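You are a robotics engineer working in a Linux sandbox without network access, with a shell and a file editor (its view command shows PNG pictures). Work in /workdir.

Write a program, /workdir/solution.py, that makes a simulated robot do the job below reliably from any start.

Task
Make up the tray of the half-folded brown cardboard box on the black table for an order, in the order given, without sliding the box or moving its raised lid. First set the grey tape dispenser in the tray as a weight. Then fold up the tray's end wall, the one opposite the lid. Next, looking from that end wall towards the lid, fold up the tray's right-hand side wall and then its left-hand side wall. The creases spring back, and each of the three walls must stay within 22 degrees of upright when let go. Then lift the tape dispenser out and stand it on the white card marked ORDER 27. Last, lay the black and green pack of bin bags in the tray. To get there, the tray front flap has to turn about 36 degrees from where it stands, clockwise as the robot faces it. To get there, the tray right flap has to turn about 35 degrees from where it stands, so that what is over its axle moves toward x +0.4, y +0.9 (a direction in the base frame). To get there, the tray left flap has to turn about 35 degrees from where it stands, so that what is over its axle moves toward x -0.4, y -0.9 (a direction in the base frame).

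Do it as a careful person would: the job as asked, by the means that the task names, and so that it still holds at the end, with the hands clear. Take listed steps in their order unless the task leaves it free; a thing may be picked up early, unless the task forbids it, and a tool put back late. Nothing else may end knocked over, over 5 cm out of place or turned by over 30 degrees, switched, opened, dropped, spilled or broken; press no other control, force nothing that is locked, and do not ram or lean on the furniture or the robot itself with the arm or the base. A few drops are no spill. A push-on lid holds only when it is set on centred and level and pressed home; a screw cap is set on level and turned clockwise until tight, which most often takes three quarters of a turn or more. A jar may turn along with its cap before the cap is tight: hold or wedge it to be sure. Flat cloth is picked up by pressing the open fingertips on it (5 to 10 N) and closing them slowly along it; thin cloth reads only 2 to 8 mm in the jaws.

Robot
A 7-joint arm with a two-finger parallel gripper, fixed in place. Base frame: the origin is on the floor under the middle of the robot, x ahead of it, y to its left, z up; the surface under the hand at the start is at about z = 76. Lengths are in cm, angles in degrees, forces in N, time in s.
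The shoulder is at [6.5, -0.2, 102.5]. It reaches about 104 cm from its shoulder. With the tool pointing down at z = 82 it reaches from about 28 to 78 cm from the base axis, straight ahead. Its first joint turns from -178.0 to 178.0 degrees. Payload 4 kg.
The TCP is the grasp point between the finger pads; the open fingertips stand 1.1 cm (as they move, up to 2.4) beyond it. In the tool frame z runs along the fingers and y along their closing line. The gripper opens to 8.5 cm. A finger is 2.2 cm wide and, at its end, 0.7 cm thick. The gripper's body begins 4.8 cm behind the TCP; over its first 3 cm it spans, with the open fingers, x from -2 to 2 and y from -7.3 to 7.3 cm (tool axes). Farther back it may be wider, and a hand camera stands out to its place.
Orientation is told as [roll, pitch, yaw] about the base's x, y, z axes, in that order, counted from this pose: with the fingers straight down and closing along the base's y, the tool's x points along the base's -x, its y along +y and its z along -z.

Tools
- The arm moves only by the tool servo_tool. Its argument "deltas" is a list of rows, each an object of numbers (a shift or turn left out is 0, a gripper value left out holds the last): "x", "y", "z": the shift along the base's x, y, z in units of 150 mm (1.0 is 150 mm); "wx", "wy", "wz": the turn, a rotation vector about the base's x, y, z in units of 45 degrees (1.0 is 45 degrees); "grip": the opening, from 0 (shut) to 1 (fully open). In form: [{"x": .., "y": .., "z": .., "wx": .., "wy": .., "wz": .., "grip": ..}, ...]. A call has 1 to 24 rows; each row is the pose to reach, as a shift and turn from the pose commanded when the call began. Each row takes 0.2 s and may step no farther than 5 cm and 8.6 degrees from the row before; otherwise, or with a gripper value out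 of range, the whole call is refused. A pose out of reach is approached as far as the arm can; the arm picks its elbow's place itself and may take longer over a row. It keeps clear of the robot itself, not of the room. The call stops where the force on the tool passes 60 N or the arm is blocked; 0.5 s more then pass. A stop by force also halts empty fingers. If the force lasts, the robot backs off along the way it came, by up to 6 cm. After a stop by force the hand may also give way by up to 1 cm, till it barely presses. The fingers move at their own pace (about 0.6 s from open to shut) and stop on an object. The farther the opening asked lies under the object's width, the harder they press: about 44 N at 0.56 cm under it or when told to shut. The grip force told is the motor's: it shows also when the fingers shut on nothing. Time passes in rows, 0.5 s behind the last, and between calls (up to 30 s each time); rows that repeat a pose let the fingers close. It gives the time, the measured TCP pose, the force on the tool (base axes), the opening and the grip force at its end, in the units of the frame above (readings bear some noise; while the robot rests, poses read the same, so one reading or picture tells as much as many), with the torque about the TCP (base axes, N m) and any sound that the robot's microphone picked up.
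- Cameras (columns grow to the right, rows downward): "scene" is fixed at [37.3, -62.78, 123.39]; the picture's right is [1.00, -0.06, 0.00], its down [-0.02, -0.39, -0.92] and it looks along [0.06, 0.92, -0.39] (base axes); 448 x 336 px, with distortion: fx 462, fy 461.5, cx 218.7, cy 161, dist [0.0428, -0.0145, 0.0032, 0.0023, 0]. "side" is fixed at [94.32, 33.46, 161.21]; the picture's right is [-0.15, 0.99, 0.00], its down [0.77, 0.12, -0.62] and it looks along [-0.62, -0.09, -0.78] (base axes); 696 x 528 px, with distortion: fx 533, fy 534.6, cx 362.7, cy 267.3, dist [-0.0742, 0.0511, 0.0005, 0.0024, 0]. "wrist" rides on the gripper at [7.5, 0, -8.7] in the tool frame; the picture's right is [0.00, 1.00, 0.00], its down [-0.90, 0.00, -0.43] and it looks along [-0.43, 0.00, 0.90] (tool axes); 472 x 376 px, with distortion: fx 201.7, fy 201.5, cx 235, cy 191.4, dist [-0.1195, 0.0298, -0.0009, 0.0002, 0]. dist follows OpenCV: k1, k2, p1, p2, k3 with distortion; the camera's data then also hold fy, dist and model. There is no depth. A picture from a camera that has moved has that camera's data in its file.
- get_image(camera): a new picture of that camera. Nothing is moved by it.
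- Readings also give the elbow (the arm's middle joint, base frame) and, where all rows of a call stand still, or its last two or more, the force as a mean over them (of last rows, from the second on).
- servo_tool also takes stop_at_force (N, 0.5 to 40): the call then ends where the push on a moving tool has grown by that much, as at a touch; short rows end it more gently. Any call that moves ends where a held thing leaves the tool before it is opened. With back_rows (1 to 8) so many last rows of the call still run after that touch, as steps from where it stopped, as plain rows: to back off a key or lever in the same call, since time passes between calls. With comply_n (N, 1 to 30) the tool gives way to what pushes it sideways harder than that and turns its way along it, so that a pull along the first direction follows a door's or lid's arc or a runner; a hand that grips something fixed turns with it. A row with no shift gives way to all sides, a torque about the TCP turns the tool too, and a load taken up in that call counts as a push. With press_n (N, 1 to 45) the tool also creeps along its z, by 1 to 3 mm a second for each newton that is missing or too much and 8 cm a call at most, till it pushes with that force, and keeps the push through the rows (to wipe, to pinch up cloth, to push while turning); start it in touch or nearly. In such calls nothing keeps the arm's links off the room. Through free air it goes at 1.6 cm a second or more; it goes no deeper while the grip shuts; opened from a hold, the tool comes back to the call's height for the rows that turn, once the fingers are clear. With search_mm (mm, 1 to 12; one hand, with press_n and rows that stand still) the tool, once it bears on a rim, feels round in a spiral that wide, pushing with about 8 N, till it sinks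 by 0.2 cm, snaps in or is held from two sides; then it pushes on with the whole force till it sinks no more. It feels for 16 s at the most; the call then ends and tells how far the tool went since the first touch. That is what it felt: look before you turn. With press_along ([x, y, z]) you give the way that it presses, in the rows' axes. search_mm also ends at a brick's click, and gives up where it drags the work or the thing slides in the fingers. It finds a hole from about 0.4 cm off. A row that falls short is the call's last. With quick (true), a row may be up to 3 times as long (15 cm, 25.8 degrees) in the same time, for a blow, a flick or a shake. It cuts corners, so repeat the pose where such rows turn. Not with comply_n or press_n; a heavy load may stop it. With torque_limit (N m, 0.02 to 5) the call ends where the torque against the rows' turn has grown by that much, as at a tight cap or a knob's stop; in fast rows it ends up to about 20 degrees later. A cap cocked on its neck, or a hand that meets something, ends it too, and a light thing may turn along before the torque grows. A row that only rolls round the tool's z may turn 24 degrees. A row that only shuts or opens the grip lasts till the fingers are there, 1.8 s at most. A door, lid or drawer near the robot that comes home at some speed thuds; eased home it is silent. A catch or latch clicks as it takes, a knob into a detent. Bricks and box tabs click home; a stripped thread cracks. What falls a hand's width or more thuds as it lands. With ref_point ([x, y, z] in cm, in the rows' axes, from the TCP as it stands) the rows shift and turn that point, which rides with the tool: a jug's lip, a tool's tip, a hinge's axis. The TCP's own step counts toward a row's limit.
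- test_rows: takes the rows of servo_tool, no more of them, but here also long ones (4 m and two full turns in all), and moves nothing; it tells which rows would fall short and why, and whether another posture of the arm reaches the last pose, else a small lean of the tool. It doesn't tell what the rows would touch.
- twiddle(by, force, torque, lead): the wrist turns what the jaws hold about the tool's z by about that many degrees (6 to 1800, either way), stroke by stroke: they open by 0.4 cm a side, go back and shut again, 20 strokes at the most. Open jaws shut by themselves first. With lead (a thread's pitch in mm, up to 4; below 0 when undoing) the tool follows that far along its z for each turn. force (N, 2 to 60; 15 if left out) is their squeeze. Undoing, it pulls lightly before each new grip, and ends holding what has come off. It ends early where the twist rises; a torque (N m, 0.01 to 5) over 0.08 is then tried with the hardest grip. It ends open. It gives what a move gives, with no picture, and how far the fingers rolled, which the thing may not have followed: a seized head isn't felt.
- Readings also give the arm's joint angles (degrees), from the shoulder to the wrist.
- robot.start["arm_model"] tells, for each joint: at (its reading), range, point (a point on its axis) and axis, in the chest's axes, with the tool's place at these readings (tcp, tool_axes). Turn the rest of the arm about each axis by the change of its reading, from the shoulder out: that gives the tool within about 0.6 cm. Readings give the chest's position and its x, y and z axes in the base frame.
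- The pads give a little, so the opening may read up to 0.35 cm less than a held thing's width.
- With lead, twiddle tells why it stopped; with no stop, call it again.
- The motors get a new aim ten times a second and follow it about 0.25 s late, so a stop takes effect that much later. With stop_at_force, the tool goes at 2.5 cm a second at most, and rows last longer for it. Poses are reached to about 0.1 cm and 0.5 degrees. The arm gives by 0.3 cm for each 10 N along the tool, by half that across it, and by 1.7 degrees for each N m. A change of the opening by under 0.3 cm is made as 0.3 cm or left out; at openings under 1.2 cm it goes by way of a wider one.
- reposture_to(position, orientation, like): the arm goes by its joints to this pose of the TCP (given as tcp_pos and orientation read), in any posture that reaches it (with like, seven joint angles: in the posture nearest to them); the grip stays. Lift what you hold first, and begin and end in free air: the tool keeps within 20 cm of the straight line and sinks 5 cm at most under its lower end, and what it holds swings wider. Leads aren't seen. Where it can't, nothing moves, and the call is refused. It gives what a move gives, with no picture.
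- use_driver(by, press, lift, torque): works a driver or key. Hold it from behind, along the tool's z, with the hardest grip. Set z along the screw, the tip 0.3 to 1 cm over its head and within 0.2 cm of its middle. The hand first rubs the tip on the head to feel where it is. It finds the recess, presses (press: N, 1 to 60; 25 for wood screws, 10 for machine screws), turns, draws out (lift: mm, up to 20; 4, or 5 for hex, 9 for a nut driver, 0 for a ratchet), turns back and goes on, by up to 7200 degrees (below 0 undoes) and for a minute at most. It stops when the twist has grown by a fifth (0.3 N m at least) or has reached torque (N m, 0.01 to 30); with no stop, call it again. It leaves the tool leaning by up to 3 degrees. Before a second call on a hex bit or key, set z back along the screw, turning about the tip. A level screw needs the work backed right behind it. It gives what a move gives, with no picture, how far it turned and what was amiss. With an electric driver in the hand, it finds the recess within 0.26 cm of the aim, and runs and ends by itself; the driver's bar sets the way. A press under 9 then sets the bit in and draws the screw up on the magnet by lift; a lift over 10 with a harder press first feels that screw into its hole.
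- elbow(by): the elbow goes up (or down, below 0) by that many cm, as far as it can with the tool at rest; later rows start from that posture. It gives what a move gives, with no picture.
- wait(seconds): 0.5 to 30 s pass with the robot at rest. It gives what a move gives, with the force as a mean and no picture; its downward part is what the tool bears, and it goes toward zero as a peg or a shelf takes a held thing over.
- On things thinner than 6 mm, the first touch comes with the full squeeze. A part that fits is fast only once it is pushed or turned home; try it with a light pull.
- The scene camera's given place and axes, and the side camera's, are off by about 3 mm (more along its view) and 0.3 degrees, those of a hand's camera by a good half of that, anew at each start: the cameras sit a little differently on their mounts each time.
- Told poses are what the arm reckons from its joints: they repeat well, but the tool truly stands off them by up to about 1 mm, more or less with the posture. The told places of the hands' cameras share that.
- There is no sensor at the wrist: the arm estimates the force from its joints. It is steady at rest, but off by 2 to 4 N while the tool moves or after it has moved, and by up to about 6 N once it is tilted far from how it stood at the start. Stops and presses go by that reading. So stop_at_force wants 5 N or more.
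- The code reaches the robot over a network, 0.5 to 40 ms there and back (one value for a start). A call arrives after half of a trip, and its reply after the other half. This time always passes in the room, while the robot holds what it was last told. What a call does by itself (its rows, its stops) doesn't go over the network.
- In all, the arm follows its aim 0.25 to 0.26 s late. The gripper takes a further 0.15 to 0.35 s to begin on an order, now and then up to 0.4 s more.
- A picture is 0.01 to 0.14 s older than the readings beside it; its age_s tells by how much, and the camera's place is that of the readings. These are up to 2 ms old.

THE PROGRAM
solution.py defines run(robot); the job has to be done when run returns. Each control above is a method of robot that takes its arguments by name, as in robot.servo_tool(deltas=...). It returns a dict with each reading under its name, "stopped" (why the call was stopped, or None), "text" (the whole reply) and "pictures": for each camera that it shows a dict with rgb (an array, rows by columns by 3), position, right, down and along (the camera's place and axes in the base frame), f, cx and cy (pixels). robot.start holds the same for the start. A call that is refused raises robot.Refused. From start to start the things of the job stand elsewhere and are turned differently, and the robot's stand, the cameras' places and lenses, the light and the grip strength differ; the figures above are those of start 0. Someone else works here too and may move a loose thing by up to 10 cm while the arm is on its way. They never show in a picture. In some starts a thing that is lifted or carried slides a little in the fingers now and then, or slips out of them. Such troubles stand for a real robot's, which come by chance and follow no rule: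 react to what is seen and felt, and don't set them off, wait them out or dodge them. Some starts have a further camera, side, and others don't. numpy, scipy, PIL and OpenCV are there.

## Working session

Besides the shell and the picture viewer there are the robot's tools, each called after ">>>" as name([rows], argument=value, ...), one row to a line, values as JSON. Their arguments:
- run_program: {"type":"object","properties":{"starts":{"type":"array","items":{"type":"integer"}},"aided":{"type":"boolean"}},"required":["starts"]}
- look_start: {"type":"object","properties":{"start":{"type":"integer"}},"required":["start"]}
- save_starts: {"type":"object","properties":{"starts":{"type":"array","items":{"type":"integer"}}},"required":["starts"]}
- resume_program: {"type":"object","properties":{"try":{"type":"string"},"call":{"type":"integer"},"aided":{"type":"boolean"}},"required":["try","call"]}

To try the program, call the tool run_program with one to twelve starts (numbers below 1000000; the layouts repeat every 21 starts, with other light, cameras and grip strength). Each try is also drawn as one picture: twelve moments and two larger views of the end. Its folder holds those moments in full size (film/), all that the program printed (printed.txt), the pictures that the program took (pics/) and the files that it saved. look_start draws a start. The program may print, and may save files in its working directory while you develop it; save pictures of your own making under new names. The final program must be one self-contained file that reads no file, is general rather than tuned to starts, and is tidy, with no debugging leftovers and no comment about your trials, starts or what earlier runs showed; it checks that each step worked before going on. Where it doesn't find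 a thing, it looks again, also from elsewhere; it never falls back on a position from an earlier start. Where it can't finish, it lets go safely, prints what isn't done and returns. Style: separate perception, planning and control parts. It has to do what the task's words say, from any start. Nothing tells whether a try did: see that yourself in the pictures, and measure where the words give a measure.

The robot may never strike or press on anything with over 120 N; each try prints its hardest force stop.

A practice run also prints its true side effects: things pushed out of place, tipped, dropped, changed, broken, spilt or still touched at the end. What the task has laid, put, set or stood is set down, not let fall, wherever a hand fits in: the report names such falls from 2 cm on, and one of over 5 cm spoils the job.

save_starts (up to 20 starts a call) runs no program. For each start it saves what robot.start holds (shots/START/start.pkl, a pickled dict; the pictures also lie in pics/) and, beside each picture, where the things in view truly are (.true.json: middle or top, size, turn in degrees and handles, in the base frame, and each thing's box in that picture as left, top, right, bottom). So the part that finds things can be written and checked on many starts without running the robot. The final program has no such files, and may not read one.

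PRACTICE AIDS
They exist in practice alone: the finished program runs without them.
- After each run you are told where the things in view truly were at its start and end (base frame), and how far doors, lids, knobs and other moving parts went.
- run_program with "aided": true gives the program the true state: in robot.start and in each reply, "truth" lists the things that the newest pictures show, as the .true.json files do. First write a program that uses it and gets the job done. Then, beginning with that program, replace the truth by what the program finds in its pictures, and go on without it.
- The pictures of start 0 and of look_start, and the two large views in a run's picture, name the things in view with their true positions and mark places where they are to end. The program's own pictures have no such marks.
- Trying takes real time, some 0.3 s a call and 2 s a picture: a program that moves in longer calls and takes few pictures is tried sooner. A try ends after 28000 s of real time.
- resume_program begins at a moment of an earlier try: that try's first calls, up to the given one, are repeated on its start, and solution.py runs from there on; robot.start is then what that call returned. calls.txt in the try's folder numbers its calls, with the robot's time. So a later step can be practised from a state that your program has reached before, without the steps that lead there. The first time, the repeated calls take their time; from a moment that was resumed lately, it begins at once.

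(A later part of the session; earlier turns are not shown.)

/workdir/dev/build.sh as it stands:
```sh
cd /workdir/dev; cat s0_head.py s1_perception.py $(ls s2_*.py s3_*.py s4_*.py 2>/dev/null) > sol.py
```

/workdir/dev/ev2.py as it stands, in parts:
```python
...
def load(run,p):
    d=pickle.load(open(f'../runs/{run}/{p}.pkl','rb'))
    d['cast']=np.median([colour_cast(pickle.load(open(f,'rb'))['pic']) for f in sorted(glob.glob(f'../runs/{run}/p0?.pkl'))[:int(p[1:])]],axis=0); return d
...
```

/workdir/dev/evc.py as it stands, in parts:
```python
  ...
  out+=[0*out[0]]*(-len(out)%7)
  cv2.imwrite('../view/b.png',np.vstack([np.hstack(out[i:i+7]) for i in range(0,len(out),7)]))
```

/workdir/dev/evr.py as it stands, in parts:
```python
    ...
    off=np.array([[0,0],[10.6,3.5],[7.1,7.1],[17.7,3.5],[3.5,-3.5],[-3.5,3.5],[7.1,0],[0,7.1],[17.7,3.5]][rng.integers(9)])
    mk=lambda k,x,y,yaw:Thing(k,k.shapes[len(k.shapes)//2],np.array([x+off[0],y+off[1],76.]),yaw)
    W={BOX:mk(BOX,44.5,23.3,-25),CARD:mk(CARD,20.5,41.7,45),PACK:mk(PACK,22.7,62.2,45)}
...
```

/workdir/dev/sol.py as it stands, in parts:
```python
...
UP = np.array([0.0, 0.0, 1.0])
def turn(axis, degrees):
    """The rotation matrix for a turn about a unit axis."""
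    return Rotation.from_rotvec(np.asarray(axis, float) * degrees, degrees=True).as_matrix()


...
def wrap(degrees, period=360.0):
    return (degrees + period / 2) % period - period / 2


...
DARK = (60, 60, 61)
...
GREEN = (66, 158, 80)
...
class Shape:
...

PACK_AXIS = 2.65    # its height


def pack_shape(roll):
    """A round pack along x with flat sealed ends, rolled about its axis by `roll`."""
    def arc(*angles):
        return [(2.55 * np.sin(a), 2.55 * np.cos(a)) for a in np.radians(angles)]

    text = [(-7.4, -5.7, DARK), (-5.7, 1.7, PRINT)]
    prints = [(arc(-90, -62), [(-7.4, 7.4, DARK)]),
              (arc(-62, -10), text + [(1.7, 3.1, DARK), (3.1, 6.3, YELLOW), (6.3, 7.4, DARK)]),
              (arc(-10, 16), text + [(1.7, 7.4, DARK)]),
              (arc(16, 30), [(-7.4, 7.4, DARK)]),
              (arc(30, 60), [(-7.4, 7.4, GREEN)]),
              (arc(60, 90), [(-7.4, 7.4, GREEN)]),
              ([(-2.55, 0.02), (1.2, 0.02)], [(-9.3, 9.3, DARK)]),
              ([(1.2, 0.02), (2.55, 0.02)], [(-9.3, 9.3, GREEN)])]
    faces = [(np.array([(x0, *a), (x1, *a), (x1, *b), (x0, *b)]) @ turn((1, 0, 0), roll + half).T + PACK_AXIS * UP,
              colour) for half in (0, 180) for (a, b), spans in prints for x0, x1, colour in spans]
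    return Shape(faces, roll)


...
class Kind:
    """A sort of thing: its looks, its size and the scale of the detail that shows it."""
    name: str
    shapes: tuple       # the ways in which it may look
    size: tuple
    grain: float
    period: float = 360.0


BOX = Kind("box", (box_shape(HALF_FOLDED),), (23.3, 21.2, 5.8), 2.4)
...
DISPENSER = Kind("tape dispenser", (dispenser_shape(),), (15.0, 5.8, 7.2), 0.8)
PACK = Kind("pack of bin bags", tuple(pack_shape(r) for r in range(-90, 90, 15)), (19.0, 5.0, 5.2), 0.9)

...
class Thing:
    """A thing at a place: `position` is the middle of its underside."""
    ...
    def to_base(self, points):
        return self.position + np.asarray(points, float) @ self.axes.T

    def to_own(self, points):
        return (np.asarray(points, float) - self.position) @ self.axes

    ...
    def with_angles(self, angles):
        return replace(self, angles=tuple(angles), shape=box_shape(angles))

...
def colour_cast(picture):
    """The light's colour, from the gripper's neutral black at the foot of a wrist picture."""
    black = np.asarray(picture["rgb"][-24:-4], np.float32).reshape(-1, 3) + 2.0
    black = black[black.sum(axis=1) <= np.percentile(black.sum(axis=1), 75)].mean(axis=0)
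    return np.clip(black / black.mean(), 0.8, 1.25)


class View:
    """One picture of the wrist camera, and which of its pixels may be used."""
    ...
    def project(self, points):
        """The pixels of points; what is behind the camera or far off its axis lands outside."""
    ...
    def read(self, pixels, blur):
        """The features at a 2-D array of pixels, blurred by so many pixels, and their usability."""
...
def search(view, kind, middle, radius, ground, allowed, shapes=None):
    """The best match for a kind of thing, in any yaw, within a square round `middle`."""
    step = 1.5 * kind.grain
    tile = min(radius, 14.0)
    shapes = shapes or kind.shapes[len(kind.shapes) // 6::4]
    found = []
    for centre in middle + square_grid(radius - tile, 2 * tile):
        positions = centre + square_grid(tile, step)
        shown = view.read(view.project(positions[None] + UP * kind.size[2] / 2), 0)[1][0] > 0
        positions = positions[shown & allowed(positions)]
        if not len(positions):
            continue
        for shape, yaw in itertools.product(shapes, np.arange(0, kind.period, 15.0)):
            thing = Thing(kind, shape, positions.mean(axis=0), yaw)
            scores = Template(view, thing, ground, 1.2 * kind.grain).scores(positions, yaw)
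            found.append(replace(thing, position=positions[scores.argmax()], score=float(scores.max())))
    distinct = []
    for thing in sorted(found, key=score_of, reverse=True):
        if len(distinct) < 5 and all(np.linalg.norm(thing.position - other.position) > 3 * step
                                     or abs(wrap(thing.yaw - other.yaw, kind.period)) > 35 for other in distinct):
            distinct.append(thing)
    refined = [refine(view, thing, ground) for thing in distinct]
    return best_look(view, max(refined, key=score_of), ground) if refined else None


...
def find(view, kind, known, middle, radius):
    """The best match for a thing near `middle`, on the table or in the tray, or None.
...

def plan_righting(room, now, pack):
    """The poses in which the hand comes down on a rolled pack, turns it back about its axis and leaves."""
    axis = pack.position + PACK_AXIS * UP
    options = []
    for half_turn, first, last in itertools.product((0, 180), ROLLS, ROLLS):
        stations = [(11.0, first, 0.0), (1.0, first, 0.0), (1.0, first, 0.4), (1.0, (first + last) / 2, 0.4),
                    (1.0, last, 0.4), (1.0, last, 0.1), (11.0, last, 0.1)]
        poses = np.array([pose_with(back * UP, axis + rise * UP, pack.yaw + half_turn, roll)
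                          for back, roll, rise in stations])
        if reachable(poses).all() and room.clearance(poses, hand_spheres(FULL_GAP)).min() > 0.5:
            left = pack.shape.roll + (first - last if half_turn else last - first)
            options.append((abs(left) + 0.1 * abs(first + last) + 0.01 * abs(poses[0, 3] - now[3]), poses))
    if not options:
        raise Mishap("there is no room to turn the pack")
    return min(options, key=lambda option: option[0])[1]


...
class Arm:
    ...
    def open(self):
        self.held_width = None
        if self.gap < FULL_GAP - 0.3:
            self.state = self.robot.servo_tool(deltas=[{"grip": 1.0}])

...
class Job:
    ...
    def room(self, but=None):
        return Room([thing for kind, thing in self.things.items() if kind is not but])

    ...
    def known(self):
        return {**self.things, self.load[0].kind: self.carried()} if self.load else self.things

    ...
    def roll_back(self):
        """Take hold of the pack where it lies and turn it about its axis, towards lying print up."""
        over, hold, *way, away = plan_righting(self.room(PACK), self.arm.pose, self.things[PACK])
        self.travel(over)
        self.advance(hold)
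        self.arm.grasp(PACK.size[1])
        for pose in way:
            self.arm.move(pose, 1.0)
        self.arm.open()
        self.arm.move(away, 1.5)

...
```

>>> resume_program(try="027_start116", call=114, aided=true)

```text
start 116: the program ran to its end; ended at 464 s after 99 calls; force stops 0; side effects: none; picture: runs/029_start116/film.png
truly, at the start (base frame, cm): tape dispenser middle [64.3, -0.7, 79.6], turned 45.0 degrees; half-folded box middle [44.5, 23.4, 76.1], turned -25.0 degrees; tray front flap middle [32.5, 29.0, 78.4], turned to 54.0 degrees (shut 90.0, open 0.0); tray right flap middle [38.9, 12.5, 78.4], turned to 55.0 degrees (shut 90.0, open 0.0); tray left flap middle [49.2, 34.6, 78.4], turned to 55.0 degrees (shut 90.0, open 0.0); order card middle [20.5, 41.7, 76.1], turned 45.0 degrees; roll of bin bags middle [22.7, 62.2, 78.6], turned 45.0 degrees; box lid middle [-5.2, 71.4, 106.5], turned to -0.0 degrees (shut 0.0, open 98.0); takeaway box middle [-5.5, 71.2, 104.6], turned -138.0 degrees; box lid middle [-5.4, 71.9, 100.1], turned to -0.0 degrees (shut 0.0, open 98.0); takeaway box middle [-5.7, 71.7, 98.2], turned -139.0 degrees; takeaway box middle [-7.3, 72.7, 111.1], turned -139.0 degrees; box lid middle [-7.1, 73.0, 112.9], turned to -0.0 degrees (shut 0.0, open 98.0); box lid middle [-6.1, 72.5, 93.6], turned to -0.0 degrees (shut 0.0, open 98.0); takeaway box middle [-7.8, 73.3, 117.5], turned -138.0 degrees; box lid middle [-7.5, 73.6, 119.4], turned to -0.0 degrees (shut 0.0, open 98.0)
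truly, at the end (base frame, cm): tape dispenser middle [20.5, 42.0, 79.8], turned 46.0 degrees; half-folded box middle [44.6, 23.3, 76.1], turned -25.0 degrees; tray front flap middle [33.5, 28.5, 78.8], turned to 78.8 degrees (shut 90.0, open 0.0); tray right flap middle [39.6, 13.8, 78.9], turned to 87.7 degrees (shut 90.0, open 0.0); tray left flap middle [48.6, 33.3, 78.9], turned to 86.9 degrees (shut 90.0, open 0.0); order card middle [20.5, 41.7, 76.1], turned 45.0 degrees; roll of bin bags middle [44.8, 22.0, 78.8], turned -19.0 degrees; lid front flap middle [61.2, 15.6, 100.0], turned to 74.0 degrees (shut 74.0, open 0.0); lid right corner tab middle [55.9, 6.0, 100.7], turned to 85.4 degrees (shut 85.0, open 0.0); lid left corner tab middle [65.1, 25.8, 100.7], turned to 85.4 degrees (shut 85.0, open 0.0); lid right flap middle [54.6, 5.1, 88.5], turned to 73.0 degrees (shut 73.0, open 0.0); lid top flap middle [62.3, 15.1, 87.4], turned to 82.0 degrees (shut 82.0, open 0.0); lid left flap middle [65.0, 27.4, 88.5], turned to 73.0 degrees (shut 73.0, open 0.0); tray right corner tab middle [30.6, 19.3, 79.7], turned to 117.6 degrees (shut 90.0, open 0.0); tray left corner tab middle [38.7, 36.7, 79.8], turned to 115.9 degrees (shut 90.0, open 0.0); lid back flap middle [58.0, 17.1, 76.1], turned to -0.0 degrees (shut 98.0, open 0.0)
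truly, parts that move: tray front flap turns from 90 (shut) to 0 (open) degrees: 54 at the start, 54 to 78.8 on the way, 78.8 at the end; tray right flap turns from 90 (shut) to 0 (open) degrees: 55 at the start, 55 to 88.5 on the way, 87.7 at the end; tray left flap turns from 90 (shut) to 0 (open) degrees: 55 at the start, 55 to 87.7 on the way, 86.9 at the end; box lid turns from 0 (shut) to 98 (open) degrees: -0 at the start, -0 to -0 on the way, -0 at the end; box lid turns from 0 (shut) to 98 (open) degrees: -0 at the start, -0 to -0 on the way, -0 at the end; box lid turns from 0 (shut) to 98 (open) degrees: -0 at the start, -0 to -0 on the way, -0 at the end; box lid turns from 0 (shut) to 98 (open) degrees: -0 at the start, -0 to -0 on the way, -0 at the end; box lid turns from 0 (shut) to 98 (open) degrees: -0 at the start, -0 to -0 on the way, -0 at the end
Done.
```

```bash
cd /workdir && grep -v "  mv" runs/029_start116/log.txt | cut -c1-170; grep "  mv" runs/029_start116/log.txt | cut -c1-100 | sed -n 5,90p
```

```text
[266.8 #8] p03 box 0.43 err -0.8 -0.5 1 h 38 1.1s
[266.8 #8] p03 box 0.43 err -0.1 -0.1 -0 h 38 1.2s
[266.8 #8] p03 box 0.53 err 0.2 -0.4 -1 h 38 1.1s
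[266.8 #8] p03 order car 0.50 err 38.6 10.5 68 h 38 0.5s
[266.8 #8] p03 order car 0.70 err 31.3 -71.9 0 h 38 0.5s
[266.8 #8] p03 order car 0.69 err 30.4 -72.3 3 h 38 0.5s
[266.8 #8] p03 tape disp 0.77 err -0.1 0.2 -0 h 38 2.1s
[266.8 #8] p03 tape disp 0.68 err 0.0 0.2 -0 h 38 1.9s
[266.8 #8] p03 tape disp 0.39 err -0.5 -76.9 5 h 38 2.2s
[266.8 #8] p03 pack of b 0.51 err -1.1 -1.1 -180 roll 30 tilt 116 h 38 3.7s
[266.8 #8] p03 pack of b 0.43 err -0.9 -2.0 179 roll 15 tilt 116 h 38 3.4s
[266.8 #8] p03 pack of b 0.34 err -1.7 -103.7 62 roll -90 tilt 116 h 38 3.7s
[294.7 #10] p04 box 0.55 err -0.4 -0.2 -0 h 20 1.3s
[299.4 #12] p05 pack of b 0.59 err -0.5 -0.1 1 roll 60 tilt 116 h 15 1.5s
[305.0 #14] p06 pack of b 0.66 err -1.5 0.5 0 roll 75 tilt 116 h 7 1.5s
[310.1 #17] p07 pack of b 0.71 err -0.1 -0.3 3 roll 45 tilt 116 h 3 1.7s
[313.7 #18] MOVED roll o [19.8 64.7 78.4] -> [19.3 65.2 78.4] 44.0 118 tcp [19.12, 64.75, 78.95]
[315.6 #19] INHAND roll o [ 0.4  0.2 -0.5] tilt 118 gap 5.32 at [19.2 65.2 87.6]
[320.4 #22] p08 box 0.56 err 0.0 -0.1 -0 h 12 1.7s
[326.8 #23] stop stopped in row 20: the force on the tool changed by as much as was ask [44.93, 23.12, 79.17] F [-2.8, -0.8, -2.0]
[327.8 #24] stop stopped in row 2: the force on the tool changed by as much as was aske [44.93, 23.12, 79.17] F [-2.9, -0.8, -2.5]
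[333.4 #29] p09 pack of b 0.76 err -0.1 -0.2 1 roll 60 tilt 116 h 21 2.0s
[333.4 #29] p09 box 0.56 err -0.3 -0.1 -1 h 21 1.2s
[348.3 #35] MOVED roll o [45.5 23.1 78.7] -> [45.3 22.8 79.1] -24.0 165 tcp [45.28, 23.22, 80.04]
[353.9 #40] p10 pack of b 0.61 err -0.7 -0.2 1 roll 60 tilt 167 h 21 2.3s
[353.9 #40] p10 box 0.54 err -0.4 -0.1 -0 h 21 1.2s
[370.9 #48] MOVED roll o [45.3 22.8 79.1] -> [44.9 22.3 78.7] -22.0 158 tcp [44.66, 23.4, 79.65]
[374.3 #51] p11 pack of b 0.63 err -0.8 -0.0 1 roll 60 tilt 159 h 21 2.3s
[374.3 #51] p11 box 0.52 err -0.4 -0.1 -0 h 21 1.1s
[394.6 #62] p12 pack of b 0.64 err -0.5 -0.1 -1 roll 60 tilt 118 h 21 2.3s
[394.6 #62] p12 box 0.52 err -0.4 -0.1 -1 h 21 1.2s
[407.8 #67] MOVED roll o [44.9 22.3 78.7] -> [44.8 22.  79.1] -20.0 99 tcp [44.25, 22.28, 80.2]
[414.3 #73] p13 pack of b 0.64 err -0.2 -0.1 1 roll 60 tilt 81 h 21 2.0s
[414.3 #73] p13 box 0.54 err -0.4 -0.1 -0 h 21 1.3s
[429.2 #80] MOVED roll o [44.8 22.  79.1] -> [44.5 21.6 78.8] -19.0 46 tcp [44.53, 22.19, 79.81]
[433.8 #84] p14 pack of b 0.71 err -0.1 -0.2 0 roll 45 tilt 56 h 21 2.1s
[433.8 #84] p14 box 0.53 err -0.4 -0.1 -0 h 21 1.3s
[446.0 #88] MOVED roll o [44.5 21.6 78.8] -> [44.6 21.1 79. ] -19.0 56 tcp [44.32, 20.8, 80.14]
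[450.3 #92] MOVED roll o [44.6 21.1 79. ] -> [44.8 21.9 78.8] -19.0 0 tcp [44.48, 21.41, 79.96]
[453.8 #95] p15 pack of b 0.79 err -0.1 -0.2 -0 roll 0 tilt 2 h 21 1.8s
[453.8 #95] p15 box 0.54 err -0.4 -0.1 -0 h 21 1.1s
[457.5 #97] p16 box 0.46 err -0.5 -0.0 -0 h 21 1.0s
[457.5 #97] WALL (0,) [81.5, 87.0, 86.5] [78.8, 87.7, 86.9]
[294.7 #9]   mv [43.5, 23.5, 96.3, -25.5, 0.0, 0.0] 4.0  j [36, 23, 7, 94, -3, 64, 125]
[299.4 #11]   mv [19.8, 63.3, 91.2, 44.1, 0.0, 0.0] 4.0  j [73, 54, -13, 46, 10, 80, 142]
[305.0 #13]   mv [19.5, 64.4, 83.2, 44.9, 0.0, 0.0] 0.5 8.0 j [74, 59, -11, 50, 10, 71, 142]
[307.7 #15]   mv [19.1, 64.8, 83.2, 44.1, 0.0, 0.0] 0.5 8.0 j [74, 60, -11, 49, 10, 72, 141]
[310.1 #16]   mv [19.1, 64.8, 79.0, 44.1, 0.0, 0.0] 0.5 8.0 j [74, 63, -11, 50, 11, 68, 140]
[315.6 #19]   mv [19.1, 64.8, 88.0, 44.1, 0.0, 0.0] 1.5  j [74, 58, -13, 44, 11, 79, 141]
[317.6 #20]   mv [32.0, 47.9, 88.1, 9.4, 0.0, 0.2] 4.0  j [59, 40, -5, 80, 3, 60, 126]
[320.4 #21]   mv [44.9, 23.1, 88.2, -25.1, 0.0, 0.0] 4.0  j [34, 30, 5, 99, -3, 51, 128]
[326.8 #23]   mv [44.9, 23.1, 78.2, -25.1, 0.0, 0.0] 0.5 6.0 j [33, 39, 3, 104, -3, 37, 127]
[327.8 #24]   mv [44.9, 23.1, 78.2, -25.1, 0.0, 0.0] 0.5 6.0 j [32, 39, 3, 104, -3, 37, 127]
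[331.0 #26]   mv [44.9, 23.1, 83.4, -25.1, 0.0, 0.0] 1.5  j [32, 34, 2, 103, -2, 43, 126]
[332.3 #27]   mv [44.9, 23.1, 91.4, -25.1, 0.0, 0.0] 2.5  j [33, 27, 4, 97, -2, 56, 127]
[333.4 #28]   mv [43.5, 23.8, 97.4, -25.4, 0.0, 0.0] 4.0  j [34, 22, 3, 93, -1, 65, 124]
[338.3 #30]   mv [43.3, 18.8, 88.7, -24.1, 24.0, 0.0] 4.0  j [-2, 21, -19, 122, -28, 25, 165]
[342.9 #31]   mv [44.9, 22.5, 79.6, -24.1, 24.0, 0.0] 0.5 8.0 j [-2, 38, -27, 123, -14, 5, 152]
[345.6 #33]   mv [44.9, 22.5, 80.0, -24.1, 24.0, 0.0] 1.0  j [-1, 38, -27, 123, -14, 7, 151]
[347.0 #34]   mv [45.1, 22.9, 80.1, -24.1, 0.0, 0.0] 1.0  j [34, 38, 5, 104, -5, 38, 130]
[348.3 #35]   mv [45.3, 23.2, 80.0, -24.1, -24.0, 0.0] 1.0  j [44, 51, 12, 81, 3, 70, 119]
[349.1 #36]   mv [45.3, 23.2, 79.7, -24.1, -24.0, 0.0] 1.0  j [44, 52, 12, 80, 3, 70, 119]
[352.6 #38]   mv [46.9, 27.0, 88.8, -24.1, -24.0, 0.0] 1.5  j [46, 49, 12, 66, 3, 87, 119]
[353.9 #39]   mv [43.2, 23.9, 97.4, -25.9, 0.0, 0.0] 4.0  j [40, 22, 10, 94, -4, 65, 125]
[359.0 #41]   mv [42.8, 18.9, 88.7, -22.4, 24.0, 0.0] 4.0  j [-2, 21, -18, 123, -29, 26, 168]
[363.7 #42]   mv [44.4, 22.7, 79.6, -22.4, 24.0, 0.0] 0.5 8.0 j [-3, 39, -28, 124, -12, 5, 151]
[366.3 #44]   mv [44.4, 22.7, 80.0, -22.4, 24.0, 0.0] 1.0  j [-2, 38, -28, 123, -12, 6, 151]
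[367.7 #45]   mv [44.5, 23.0, 80.1, -22.4, 0.0, 0.0] 1.0  j [33, 37, 4, 105, -4, 38, 130]
[369.0 #46]   mv [44.7, 23.4, 80.0, -22.4, -24.0, 0.0] 1.0  j [44, 50, 10, 82, 4, 69, 119]
[369.8 #47]   mv [44.7, 23.4, 79.7, -22.4, -24.0, 0.0] 1.0  j [45, 51, 10, 82, 4, 68, 119]
[372.8 #49]   mv [46.2, 27.2, 88.8, -22.4, -24.0, 0.0] 1.5  j [46, 48, 11, 68, 4, 86, 120]
[374.3 #50]   mv [43.1, 24.0, 97.5, -25.4, 0.0, 0.0] 4.0  j [38, 22, 8, 93, -3, 65, 124]
[379.3 #52]   mv [42.5, 18.4, 88.9, -21.5, 24.0, 0.0] 4.0  j [-4, 20, -20, 123, -30, 26, 170]
[383.9 #53]   mv [44.0, 22.2, 79.8, -21.5, 24.0, 0.0] 0.5 8.0 j [-3, 38, -28, 124, -14, 6, 154]
[386.4 #55]   mv [44.0, 22.2, 80.2, -21.5, 24.0, 0.0] 1.0  j [-4, 38, -29, 124, -14, 7, 154]
[387.8 #56]   mv [44.1, 22.6, 80.3, -21.5, 0.0, 0.0] 1.0  j [33, 37, 3, 106, -2, 37, 130]
[389.2 #57]   mv [44.2, 23.0, 80.2, -21.5, -24.0, 0.0] 1.0  j [44, 50, 10, 84, 5, 68, 119]
[390.0 #58]   mv [44.2, 23.0, 79.9, -21.5, -24.0, 0.0] 1.0  j [44, 50, 10, 84, 5, 68, 119]
[393.2 #60]   mv [45.7, 26.7, 89.0, -21.5, -24.0, 0.0] 1.5  j [45, 47, 10, 70, 5, 85, 120]
[394.6 #61]   mv [43.2, 23.9, 97.4, -25.4, 0.0, 0.0] 4.0  j [39, 22, 8, 93, -3, 65, 125]
[399.3 #63]   mv [43.4, 20.1, 89.6, -20.6, 12.0, 0.0] 4.0  j [22, 21, 2, 113, -16, 39, 150]
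[404.1 #64]   mv [44.1, 22.0, 79.8, -20.6, 12.0, 0.0] 0.5 8.0 j [22, 34, -3, 116, -18, 22, 152]
[406.6 #66]   mv [44.1, 22.0, 80.2, -20.6, 12.0, 0.0] 1.0  j [22, 34, -3, 116, -18, 24, 151]
[407.8 #67]   mv [44.2, 22.3, 80.2, -20.6, -6.0, 0.0] 1.0  j [42, 40, 14, 101, -7, 45, 134]
[408.9 #68]   mv [44.3, 22.6, 80.2, -20.6, -24.0, 0.0] 1.0  j [49, 50, 18, 84, 0, 68, 125]
[409.7 #69]   mv [44.3, 22.6, 79.9, -20.6, -24.0, 0.0] 1.0  j [49, 50, 18, 85, 0, 66, 125]
[412.9 #71]   mv [45.8, 26.4, 89.0, -20.6, -24.0, 0.0] 1.5  j [50, 47, 18, 72, 0, 83, 124]
[414.3 #72]   mv [43.1, 23.9, 97.5, -25.6, 0.0, 0.0] 4.0  j [45, 22, 18, 93, -7, 66, 129]
[418.8 #74]   mv [43.8, 19.6, 89.6, -18.9, 12.0, 0.0] 4.0  j [27, 22, 8, 112, -19, 40, 156]
[423.6 #75]   mv [44.4, 21.6, 79.8, -18.9, 12.0, 0.0] 0.5 8.0 j [21, 34, -2, 116, -19, 23, 155]
[426.1 #77]   mv [44.4, 21.6, 80.2, -18.9, 12.0, 0.0] 1.0  j [21, 34, -2, 115, -19, 24, 155]
[427.3 #78]   mv [44.6, 21.9, 80.2, -18.9, -6.0, 0.0] 1.0  j [41, 39, 13, 101, -6, 45, 135]
[428.4 #79]   mv [44.6, 22.2, 80.2, -18.9, -24.0, 0.0] 1.0  j [49, 50, 19, 85, 0, 66, 127]
[429.2 #80]   mv [44.6, 22.2, 79.9, -18.9, -24.0, 0.0] 1.0  j [49, 50, 19, 85, -1, 66, 127]
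[432.4 #82]   mv [46.0, 26.0, 89.0, -18.9, -24.0, 0.0] 1.5  j [51, 46, 19, 72, 0, 82, 126]
[433.8 #83]   mv [43.2, 23.9, 97.4, -25.3, 0.0, 0.0] 4.0  j [45, 22, 17, 94, -7, 66, 129]
[438.4 #85]   mv [43.6, 18.9, 89.6, -18.9, 12.0, 0.0] 4.0  j [25, 21, 7, 113, -18, 41, 156]
[443.2 #86]   mv [44.3, 20.8, 79.8, -18.9, 12.0, 0.0] 0.5 8.0 j [19, 34, -4, 116, -18, 23, 155]
[446.0 #88]   mv [44.3, 20.8, 80.2, -18.9, 12.0, 0.0] 1.0  j [19, 34, -4, 116, -18, 23, 155]
[447.1 #89]   mv [44.4, 21.1, 80.2, -18.9, -6.0, 0.0] 1.0  j [40, 39, 12, 102, -5, 44, 135]
[448.2 #90]   mv [44.5, 21.4, 80.2, -18.9, -24.0, 0.0] 1.0  j [48, 49, 18, 86, 1, 65, 127]
[449.0 #91]   mv [44.5, 21.4, 79.9, -18.9, -24.0, 0.0] 1.0  j [48, 49, 18, 86, 0, 65, 127]
[452.2 #93]   mv [45.8, 25.3, 89.0, -18.9, -24.0, 0.0] 1.5  j [50, 46, 19, 74, 1, 82, 127]
[453.8 #94]   mv [43.2, 23.9, 97.5, -25.5, 0.0, 0.0] 4.0  j [44, 22, 16, 93, -7, 66, 128]
[457.5 #96]   mv [43.2, 23.9, 97.4, -25.3, 0.0, 0.0] 4.0  j [44, 22, 16, 94, -7, 65, 129]
[460.1 #98]   mv [43.2, 23.9, 99.3, -25.2, 0.2, 0.2] 0.5 15.0 j [44, 21, 16, 91, -6, 69, 128]
[464.0 #99]   mv [41.4, 22.6, 114.0, -147.4, 0.0, 20.0] 4.0  j [60, -1, 28, 93, 0, 68, 0]
```

View /workdir/runs/029_start116/film.png

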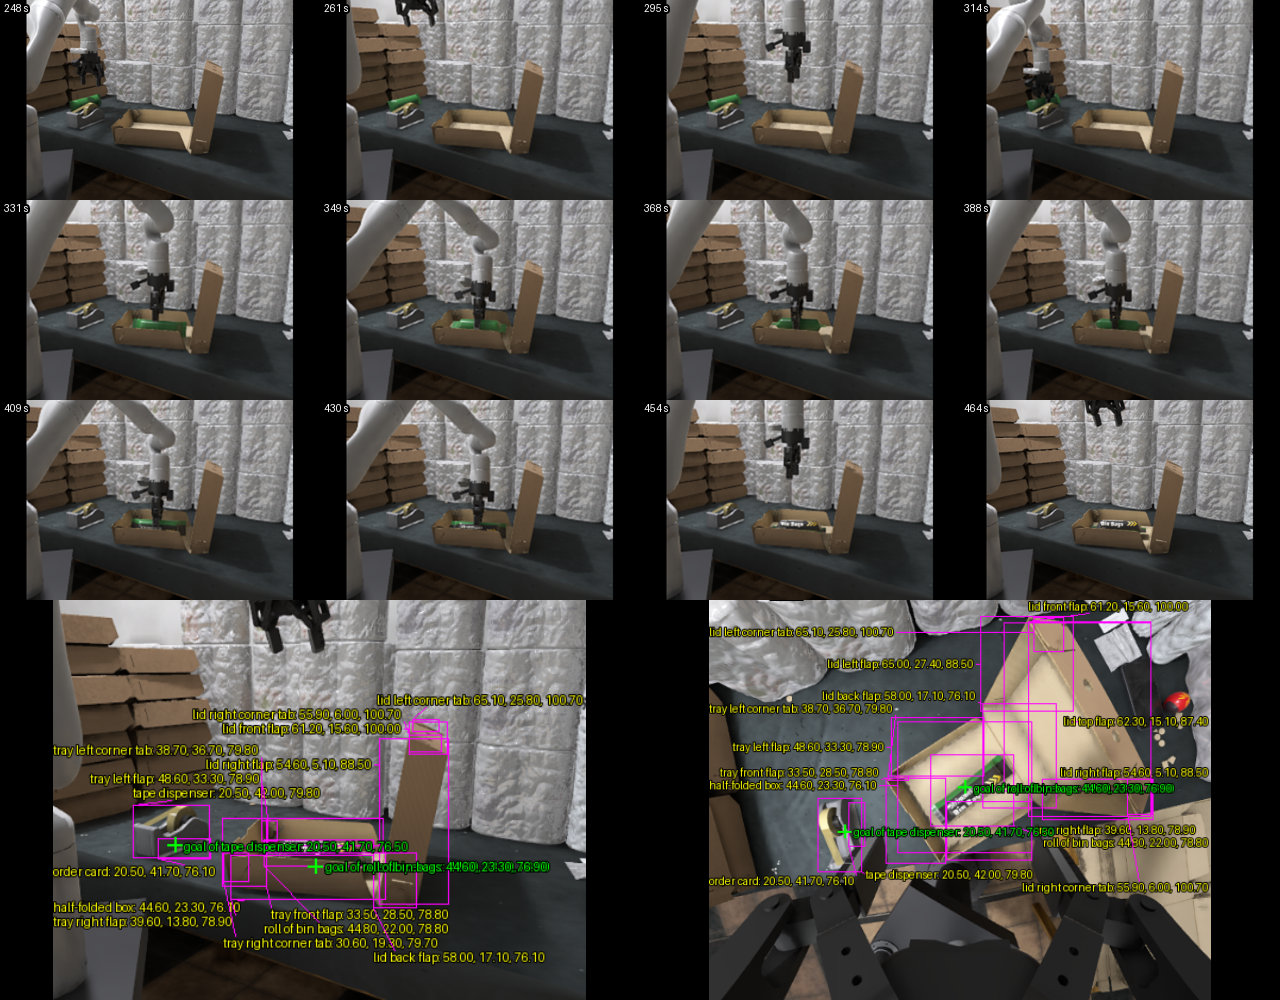

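```bash
cd /workdir/dev && cat > pk.py <<'E'
from sol import *
import pickle,sys
out=[]
for f in sys.argv[1:]:
    d=pickle.load(open(f,'rb')); p=d['pic']; v=View(p,np.ones(3),8.5); t=d['truth']['roll of bin bags']
    th=Thing(PACK,PACK.shapes[6],np.array(t['centre'],float),t['yaw'])
    g=np.stack(np.meshgrid(np.arange(-12,12,.06),np.arange(5,-5,-.06)),-1); pts=th.to_base(np.concatenate([g,0*g[...,:1]],-1))
    im=cv2.remap(np.ascontiguousarray(p['rgb'][...,::-1]),v.project(pts),None,cv2.INTER_CUBIC)
    cv2.putText(im,'%s tilt %d yaw %d cam %s'%(f[-7:-4],t['tilt'],t['yaw'],th.to_own(v.origin).round()),(2,14),0,.5,(0,0,255)); out.append(im)
print(t)
out+=[0*out[0]]*(-len(out)%3)
cv2.imwrite('../view/b.png',np.vstack([np.hstack(out[i:i+3]) for i in range(0,len(out),3)]))
E
python3 pk.py ../runs/029_start116/p0[5679].pkl ../runs/029_start116/p1[0-5].pkl
```

```text
{'name': 'roll of bin bags', 'centre': [44.8, 22.0, 78.8], 'size': [19.0, 5.0, 5.3], 'yaw': -19.0, 'tilt': 2, 'foot_top_z': [76.1, 81.6]}
```

View /workdir/view/b.png

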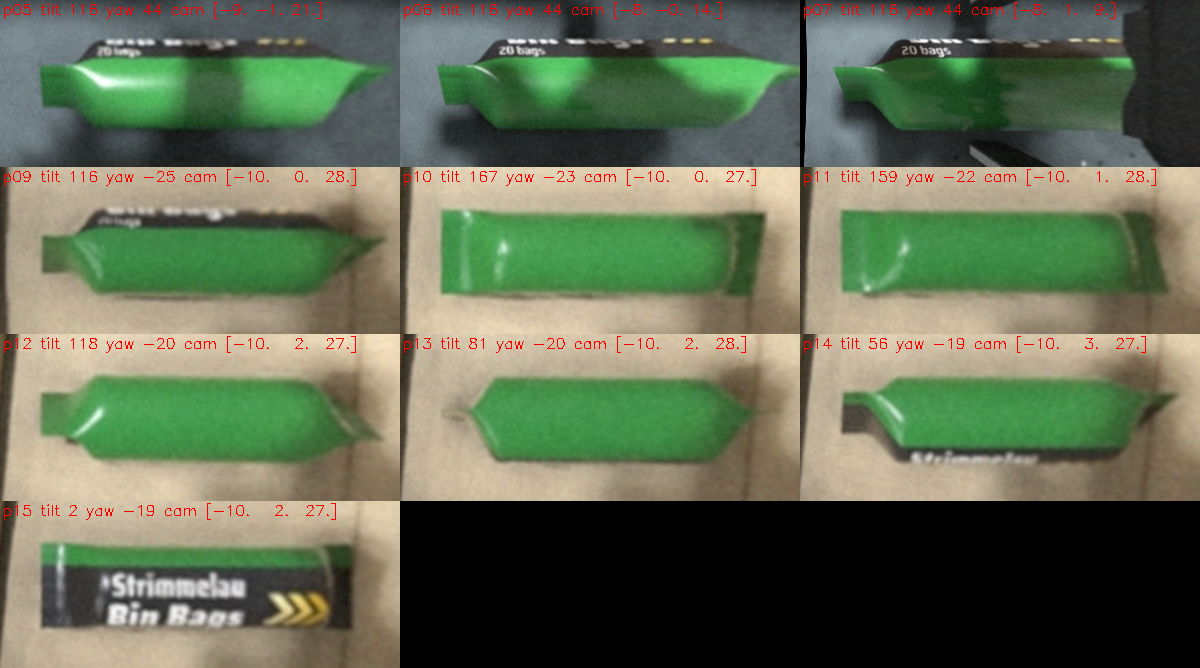

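```bash
cd /workdir/dev && cp sol.py sol_old.py && python3 - <<'E'
def sub(f,a,b):
    s=open(f).read(); assert s.count(a)==1,(f,a,s.count(a)); open(f,'w').write(s.replace(a,b))
sub('s0_head.py','''    """A round pack along x with flat sealed ends, rolled about its axis by `roll`."""''',
'''    """A round pack along x with flat sealed ends and a green underside, rolled about its axis by `roll`."""''')
sub('s0_head.py','''              (arc(30, 60), [(-7.4, 7.4, GREEN)]),
              (arc(60, 90), [(-7.4, 7.4, GREEN)]),
              ([(-2.55, 0.02), (1.2, 0.02)], [(-9.3, 9.3, DARK)]),
              ([(1.2, 0.02), (2.55, 0.02)], [(-9.3, 9.3, GREEN)])]
    faces = [(np.array([(x0, *a), (x1, *a), (x1, *b), (x0, *b)]) @ turn((1, 0, 0), roll + half).T + PACK_AXIS * UP,
              colour) for half in (0, 180) for (a, b), spans in prints for x0, x1, colour in spans]
''','''              *((arc(a, a + 30), [(-7.4, 7.4, GREEN)]) for a in range(30, 270, 30)),
              ([(-2.55, 0.02), (1.2, 0.02)], [(-9.3, 9.3, DARK)]),
              ([(-2.55, 0.0), (2.55, 0.0)], [(-9.3, 9.3, GREEN)])]
    faces = [(np.array([(x0, *a), (x1, *a), (x1, *b), (x0, *b)]) @ turn((1, 0, 0), roll).T + PACK_AXIS * UP, colour)
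             for (a, b), spans in prints for x0, x1, colour in spans]
''')
sub('s0_head.py','''PACK_AXIS = 2.65    # its height
''','''PACK_AXIS = 2.65    # its height
PACK_ROLLS = (0, -60, 60, 150, -15, 15, -30, 30, -45, 45, -75, 75, -90, 90, -110, -130, 120, 180)
''')
sub('s0_head.py','''tuple(pack_shape(r) for r in range(-90, 90, 15))''','''tuple(map(pack_shape, PACK_ROLLS))''')
sub('s0_head.py','''    shapes: tuple       # the ways in which it may look
''','''    shapes: tuple       # the ways in which it may look; the first four do for a rough search
''')
sub('s1_perception.py','kind.shapes[len(kind.shapes) // 6::4]','kind.shapes[:4]')
sub('s2_planning.py','''def plan_righting(room, now, pack):
    """The poses in which the hand comes down on a rolled pack, turns it back about its axis and leaves."""
    axis = pack.position + PACK_AXIS * UP
''','''def plan_righting(room, now, pack, box):
    """The poses in which the hand comes down on a rolled pack, turns it back about its axis and leaves.

    While no print shows, its ends can't be told apart; it is then always turned the same way in the tray.
    """
    if pack.shape.roll > 80 and abs(wrap(pack.yaw - box.yaw)) > 90:
        pack = replace(pack, yaw=pack.yaw + 180)
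    axis = pack.position + PACK_AXIS * UP
''')
sub('s4_job.py','''plan_righting(self.room(PACK), self.arm.pose, self.things[PACK])''','''plan_righting(self.room(PACK), self.arm.pose, self.things[PACK], self.things[BOX])''')
E
./build.sh; sed -i 's/k.shapes\[len(k.shapes)\/\/2\]/k.shapes[0]/' evc.py evr.py pk.py; sed -i 's/PACK.shapes\[6\]/PACK.shapes[0]/' pk.py; ls *.py; ls ../runs/*/p*.pkl | wc -l; nproc
cat > evq.py <<'E'
# pack finds on all saved aided pictures: old model vs new
import sol as N, sol_old as O, numpy as np, pickle, glob, sys, re, time
from multiprocessing import Pool
def one(a):
    f,casts=a; d=pickle.load(open(f,'rb')); t=d['truth'].get('roll of bin bags'); s=f[8:]+' tilt %3d h %2.0f '%(t['tilt'],d['tcp'][2]-76); R=[]
    for M in (O,N):
        K={k.name:k for k in (M.BOX,M.CARD,M.DISPENSER,M.PACK)}; known={}
        for n,(p,y,A,i) in d['known'].items():
            k=K[n]; th=M.Thing(k,k.shapes[len(k.shapes)//2 if M is O else 0],p,y); known[k]=th.with_angles(A) if k is M.BOX else th
        v=M.View(d['pic'],casts,d['gap']); t0=time.process_time()
        th=M.find(v,M.PACK,known,known[M.PACK].position if M.PACK in known else np.array([*t['centre'][:2],76.]),14.)
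        if not th: s+='| none'; R.append(None); continue
        e=(th.position-np.array(t['centre']))@M.turn(M.UP,t['yaw']); R.append((th.score,e[0],e[1],M.wrap(th.yaw-t['yaw'],180),th.shape.roll))
        s+='| %.2f e %4.1f %4.1f %4.0f roll %4d %.1fs '%(th.score,e[0],e[1],M.wrap(th.yaw-t['yaw']),th.shape.roll,time.process_time()-t0)
    return s,R,t['tilt'],d['tcp'][2]-76
jobs=[]
for run in sorted(glob.glob('../runs/0[12]*')):
    try: L=open(run+'/log.txt').read()
    except OSError: continue
    ps=sorted(set(re.findall(r'(p\d\d) pack of b.* h (?:[0-9]|[12][0-9]) ',L)))
    if not ps: continue
    try:
        if 'known' not in pickle.load(open(run+'/p01.pkl','rb')): continue
    except Exception: continue
    c=np.median([N.colour_cast(pickle.load(open(f,'rb'))['pic']) for f in sorted(glob.glob(run+'/p*.pkl'))[:8]],axis=0)
    jobs+=[(run+'/%s.pkl'%p,c) for p in ps]
print(len(jobs))
with Pool(int(sys.argv[1])) as P: res=P.map(one,jobs)
pickle.dump(res,open('evq.pkl','wb'))
for s,R,tilt,h in res:
    if tilt>10 or None in R or abs(R[1][4])>=20 or abs(R[1][2])>0.7 or R[1][0]<0.52: print(s)
for i in (0,1):
    A=np.array([R[i] for s,R,tilt,h in res if tilt<10 and None not in R and h>10]); print(i,len(A),'score',A[:,0].mean().round(3),A[:,0].min().round(2),'rms',np.sqrt((A[:,1:]**2).mean(0)).round(2),'max',np.abs(A[:,1:]).max(0).round(1))
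E
OMP_NUM_THREADS=1 timeout 570 python3 evq.py $(nproc)
```

```text
common.py
dbg.py
e1.py
e2.py
e3.py
e4.py
e5.py
e6.py
ev1.py
ev2.py
ev3.py
ev4.py
ev5.py
ev6.py
ev7.py
evc.py
evk.py
evp.py
evq.py
evr.py
evs.py
final_v2.py
g.py
g2.py
geo.py
jj.py
learn.py
lib.py
ov.py
pk.py
s0_head.py
s1_perception.py
s2_planning.py
s3_control.py
s4_job.py
sheet.py
sol.py
sol_old.py
tex.py
tex2.py
ws.py
1426
2
231
014_start16/p40.pkl tilt  65 h 23 | 0.72 e  0.0  0.1    0 roll  -75 1.1s | 0.69 e  0.2  0.1    1 roll  -75 1.3s 
014_start16/p41.pkl tilt  65 h 21 | 0.65 e -0.0  0.0    1 roll  -75 1.0s | 0.61 e  0.1  0.0    1 roll  -75 1.1s 
014_start16/p42.pkl tilt  65 h 21 | 0.68 e -0.4 -0.0    1 roll  -75 1.0s | 0.66 e  0.3 -0.0    1 roll  -75 1.3s 
014_start16/p46.pkl tilt  65 h 23 | 0.79 e -0.6 -1.0    2 roll  -90 1.3s | 0.78 e  0.5  0.0    2 roll  -75 1.5s 
014_start16/p47.pkl tilt  65 h 15 | 0.79 e  0.1  0.0    1 roll  -75 1.3s | 0.83 e  0.2  0.0    0 roll  -75 1.6s 
014_start16/p48.pkl tilt  65 h  7 | 0.77 e  0.0  0.1   -1 roll  -75 1.4s | 0.77 e  0.0  0.1   -1 roll  -75 1.5s 
014_start16/p50.pkl tilt  65 h 23 | 0.70 e  0.1  0.1    1 roll  -75 1.1s | 0.68 e  0.2  0.1    1 roll  -75 1.3s 
014_start16/p51.pkl tilt  65 h 21 | 0.66 e -0.1  0.1    1 roll  -75 1.0s | 0.63 e  0.2  0.1    1 roll  -75 1.2s 
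014_start16/p52.pkl tilt  65 h 21 | 0.69 e -0.4 -0.0    1 roll  -75 1.0s | 0.66 e  0.2  0.0    1 roll  -75 1.3s 
014_start16/p56.pkl tilt  65 h 23 | 0.78 e -0.6 -1.0    3 roll  -90 1.2s | 0.78 e  0.7 -0.0    2 roll  -75 1.4s 
014_start16/p57.pkl tilt  65 h 15 | 0.79 e  0.1 -0.0    1 roll  -75 1.3s | 0.82 e  0.1 -0.0    1 roll  -75 1.5s 
014_start16/p58.pkl tilt  65 h  7 | 0.77 e  0.1 -0.0   -1 roll  -75 1.3s | 0.77 e  0.1 -0.0   -1 roll  -75 1.5s 
014_start16/p60.pkl tilt  65 h 23 | 0.71 e  0.1  0.0    1 roll  -75 1.1s | 0.68 e  0.2  0.0    1 roll  -75 1.4s 
014_start16/p61.pkl tilt  65 h 21 | 0.68 e -0.1  0.0    1 roll  -75 1.1s | 0.65 e  0.1  0.0    2 roll  -75 1.4s 
014_start16/p62.pkl tilt  65 h 21 | 0.68 e -0.5 -0.0    1 roll  -75 1.1s | 0.66 e  0.0  0.1    1 roll  -75 1.2s 
014_start16/p66.pkl tilt  65 h 23 | 0.78 e -0.7 -1.0    3 roll  -90 1.3s | 0.77 e  0.4 -0.0    2 roll  -75 1.5s 
014_start16/p67.pkl tilt  65 h 15 | 0.81 e  0.0 -0.1    1 roll  -75 1.3s | 0.79 e  0.1  0.0    1 roll  -75 1.6s 
014_start16/p68.pkl tilt  65 h  7 | 0.77 e -0.0 -0.1    1 roll  -75 1.3s | 0.75 e -0.0  0.0   -1 roll  -75 1.6s 
014_start16/p70.pkl tilt  65 h 24 | 0.70 e  0.1  0.1    1 roll  -75 1.3s | 0.68 e  0.4  0.1    2 roll  -75 1.4s 
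014_start16/p71.pkl tilt  65 h 23 | 0.70 e  0.1  0.1    0 roll  -75 1.3s | 0.66 e  0.3  0.0    1 roll  -75 1.5s 
014_start16/p72.pkl tilt  65 h 21 | 0.67 e -0.2  0.0    1 roll  -75 1.3s | 0.66 e  0.2  0.0    1 roll  -75 1.4s 
014_start16/p76.pkl tilt  65 h 23 | 0.78 e -0.6 -0.9    3 roll  -90 1.4s | 0.78 e  0.4 -0.1    2 roll  -75 1.7s 
014_start16/p77.pkl tilt  65 h 15 | 0.81 e  0.2 -0.0    1 roll  -75 1.5s | 0.80 e  0.2 -0.0    1 roll  -75 1.7s 
014_start16/p78.pkl tilt  65 h  7 | 0.78 e  0.1 -0.1    1 roll  -75 1.5s | 0.78 e  0.1 -0.1    1 roll  -75 1.8s 
014_start16/p80.pkl tilt  65 h 23 | 0.71 e  0.0  0.1    1 roll  -75 1.3s | 0.68 e  0.3  0.1    1 roll  -75 1.5s 
014_start16/p81.pkl tilt  65 h 21 | 0.67 e -0.1  0.1    1 roll  -75 1.2s | 0.63 e  0.1  0.1    1 roll  -75 1.4s 
014_start16/p82.pkl tilt  65 h 21 | 0.68 e -0.6  0.0    1 roll  -75 1.1s | 0.65 e  0.3  0.1    1 roll  -75 1.3s 
014_start16/p86.pkl tilt  65 h 23 | 0.78 e -0.6 -0.9    3 roll  -90 1.3s | 0.78 e  0.5  0.0    2 roll  -75 1.5s 
014_start16/p87.pkl tilt  65 h 15 | 0.80 e  0.2 -0.0    1 roll  -75 1.3s | 0.80 e  0.2 -0.0    1 roll  -75 1.5s 
014_start16/p88.pkl tilt  65 h  7 | 0.77 e  0.2 -0.1    0 roll  -75 1.3s | 0.77 e  0.1 -0.0    0 roll  -75 1.5s 
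015_start16/p05.pkl tilt  65 h 15 | 0.80 e  0.1 -0.0   -1 roll  -75 1.3s | 0.80 e  0.1 -0.1    0 roll  -75 1.6s 
015_start16/p06.pkl tilt  65 h  7 | 0.72 e  0.0 -0.0    0 roll  -75 1.5s | 0.71 e  0.0 -0.0    0 roll  -75 1.7s 
015_start16/p07.pkl tilt  65 h  3 | 0.67 e -0.1 -0.0   -1 roll  -75 1.6s | 0.68 e -0.1 -0.0   -1 roll  -75 1.9s 
015_start16/p09.pkl tilt  56 h 22 | 0.78 e  0.1  0.2    2 roll  -60 2.0s | 0.79 e  0.0  0.1    0 roll  -60 2.4s 
016_start16/p05.pkl tilt  65 h 15 | 0.81 e  0.1 -0.0    0 roll  -75 1.4s | 0.81 e  0.1 -0.0    0 roll  -75 1.6s 
016_start16/p06.pkl tilt  65 h  7 | 0.71 e  0.1 -0.1    0 roll  -75 1.3s | 0.72 e  0.1 -0.1    0 roll  -75 1.7s 
016_start16/p07.pkl tilt  65 h  3 | 0.66 e -0.0  0.1   -2 roll  -75 1.5s | 0.68 e -4.8 -3.5   -1 roll    0 1.9s 
016_start16/p09.pkl tilt  56 h 23 | 0.73 e -0.0  0.3    0 roll  -60 1.3s | 0.71 e  0.1  0.3    1 roll  -60 1.5s 
016_start16/p10.pkl tilt  56 h 23 | 0.61 e -0.1  0.0    0 roll  -75 1.2s | 0.67 e  0.2  0.3    1 roll  -60 1.4s 
016_start16/p12.pkl tilt  56 h 23 | 0.62 e  0.0 -0.0    0 roll  -75 1.2s | 0.67 e  0.1  0.3    0 roll  -60 1.4s 
016_start16/p14.pkl tilt  56 h 23 | 0.71 e  0.1  0.2    0 roll  -60 1.1s | 0.56 e  0.1 -0.1    0 roll  -75 1.4s 
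016_start16/p16.pkl tilt  56 h 23 | 0.71 e -0.0  0.3    0 roll  -60 1.1s | 0.67 e  0.0  0.3    1 roll  -60 1.4s 
016_start16/p18.pkl tilt  56 h 23 | 0.68 e  0.1  0.3    0 roll  -60 1.2s | 0.67 e  0.2  0.3    1 roll  -60 1.4s 
016_start16/p20.pkl tilt  56 h 23 | 0.72 e  0.1  0.2    0 roll  -60 1.2s | 0.67 e  0.2  0.3    0 roll  -60 1.4s 
016_start16/p22.pkl tilt  56 h 23 | 0.61 e  0.0 -0.0    0 roll  -75 1.1s | 0.67 e  0.2  0.3    1 roll  -60 1.3s 
017_start16/p05.pkl tilt  56 h 15 | 0.71 e  0.1 -0.2    0 roll  -75 1.2s | 0.71 e  0.1 -0.2    0 roll  -75 1.5s 
017_start16/p06.pkl tilt  56 h  7 | 0.69 e  0.1  0.2   -1 roll  -60 1.4s | 0.70 e  0.2  0.2   -1 roll  -60 1.6s 
017_start16/p07.pkl tilt  56 h  3 | 0.63 e  0.1  0.4   -3 roll  -60 1.6s | 0.64 e  0.1  0.3   -2 roll  -60 1.7s 
017_start16/p09.pkl tilt  56 h 22 | 0.79 e  0.1  0.2    1 roll  -60 1.9s | 0.79 e  0.1  0.2    1 roll  -60 2.4s 
029_start116/p05.pkl tilt 116 h 15 | 0.59 e -0.5 -0.1    1 roll   60 1.6s | 0.79 e -0.1 -0.2   -1 roll -130 1.6s 
029_start116/p06.pkl tilt 116 h  7 | 0.66 e -1.5  0.5    0 roll   75 1.7s | 0.76 e -0.1 -0.1    1 roll -130 2.0s 
029_start116/p07.pkl tilt 116 h  3 | 0.71 e -0.1 -0.3    3 roll   45 2.1s | 0.70 e  1.1 -0.1    2 roll -130 2.1s 
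029_start116/p09.pkl tilt 116 h 21 | 0.76 e -0.1 -0.2    1 roll   60 2.3s | 0.80 e -0.0 -0.1    0 roll -130 2.6s 
029_start116/p10.pkl tilt 167 h 21 | 0.61 e -0.7 -0.2    1 roll   60 2.3s | 0.86 e -0.2 -0.2   -0 roll  180 2.5s 
029_start116/p11.pkl tilt 159 h 21 | 0.63 e -0.8 -0.0    1 roll   60 2.2s | 0.85 e -0.3 -0.1   -0 roll  150 2.6s 
029_start116/p12.pkl tilt 118 h 21 | 0.64 e -0.5 -0.1   -1 roll   60 2.2s | 0.83 e -0.2 -0.1  179 roll  120 2.6s 
029_start116/p13.pkl tilt  81 h 21 | 0.64 e -0.1 -0.0    1 roll   60 1.9s | 0.84 e -0.0 -0.2   -0 roll   90 2.5s 
029_start116/p14.pkl tilt  56 h 21 | 0.71 e -0.1 -0.2    0 roll   45 2.0s | 0.83 e -0.1 -0.2   -1 roll   60 2.3s 
0 90 score 0.793 0.68 rms [0.33 0.26 0.45 8.51] max [ 1.   0.5  0.9 15. ]
1 90 score 0.794 0.69 rms [0.31 0.25 0.48 8.37] max [ 0.9  0.5  1.6 15. ]
```

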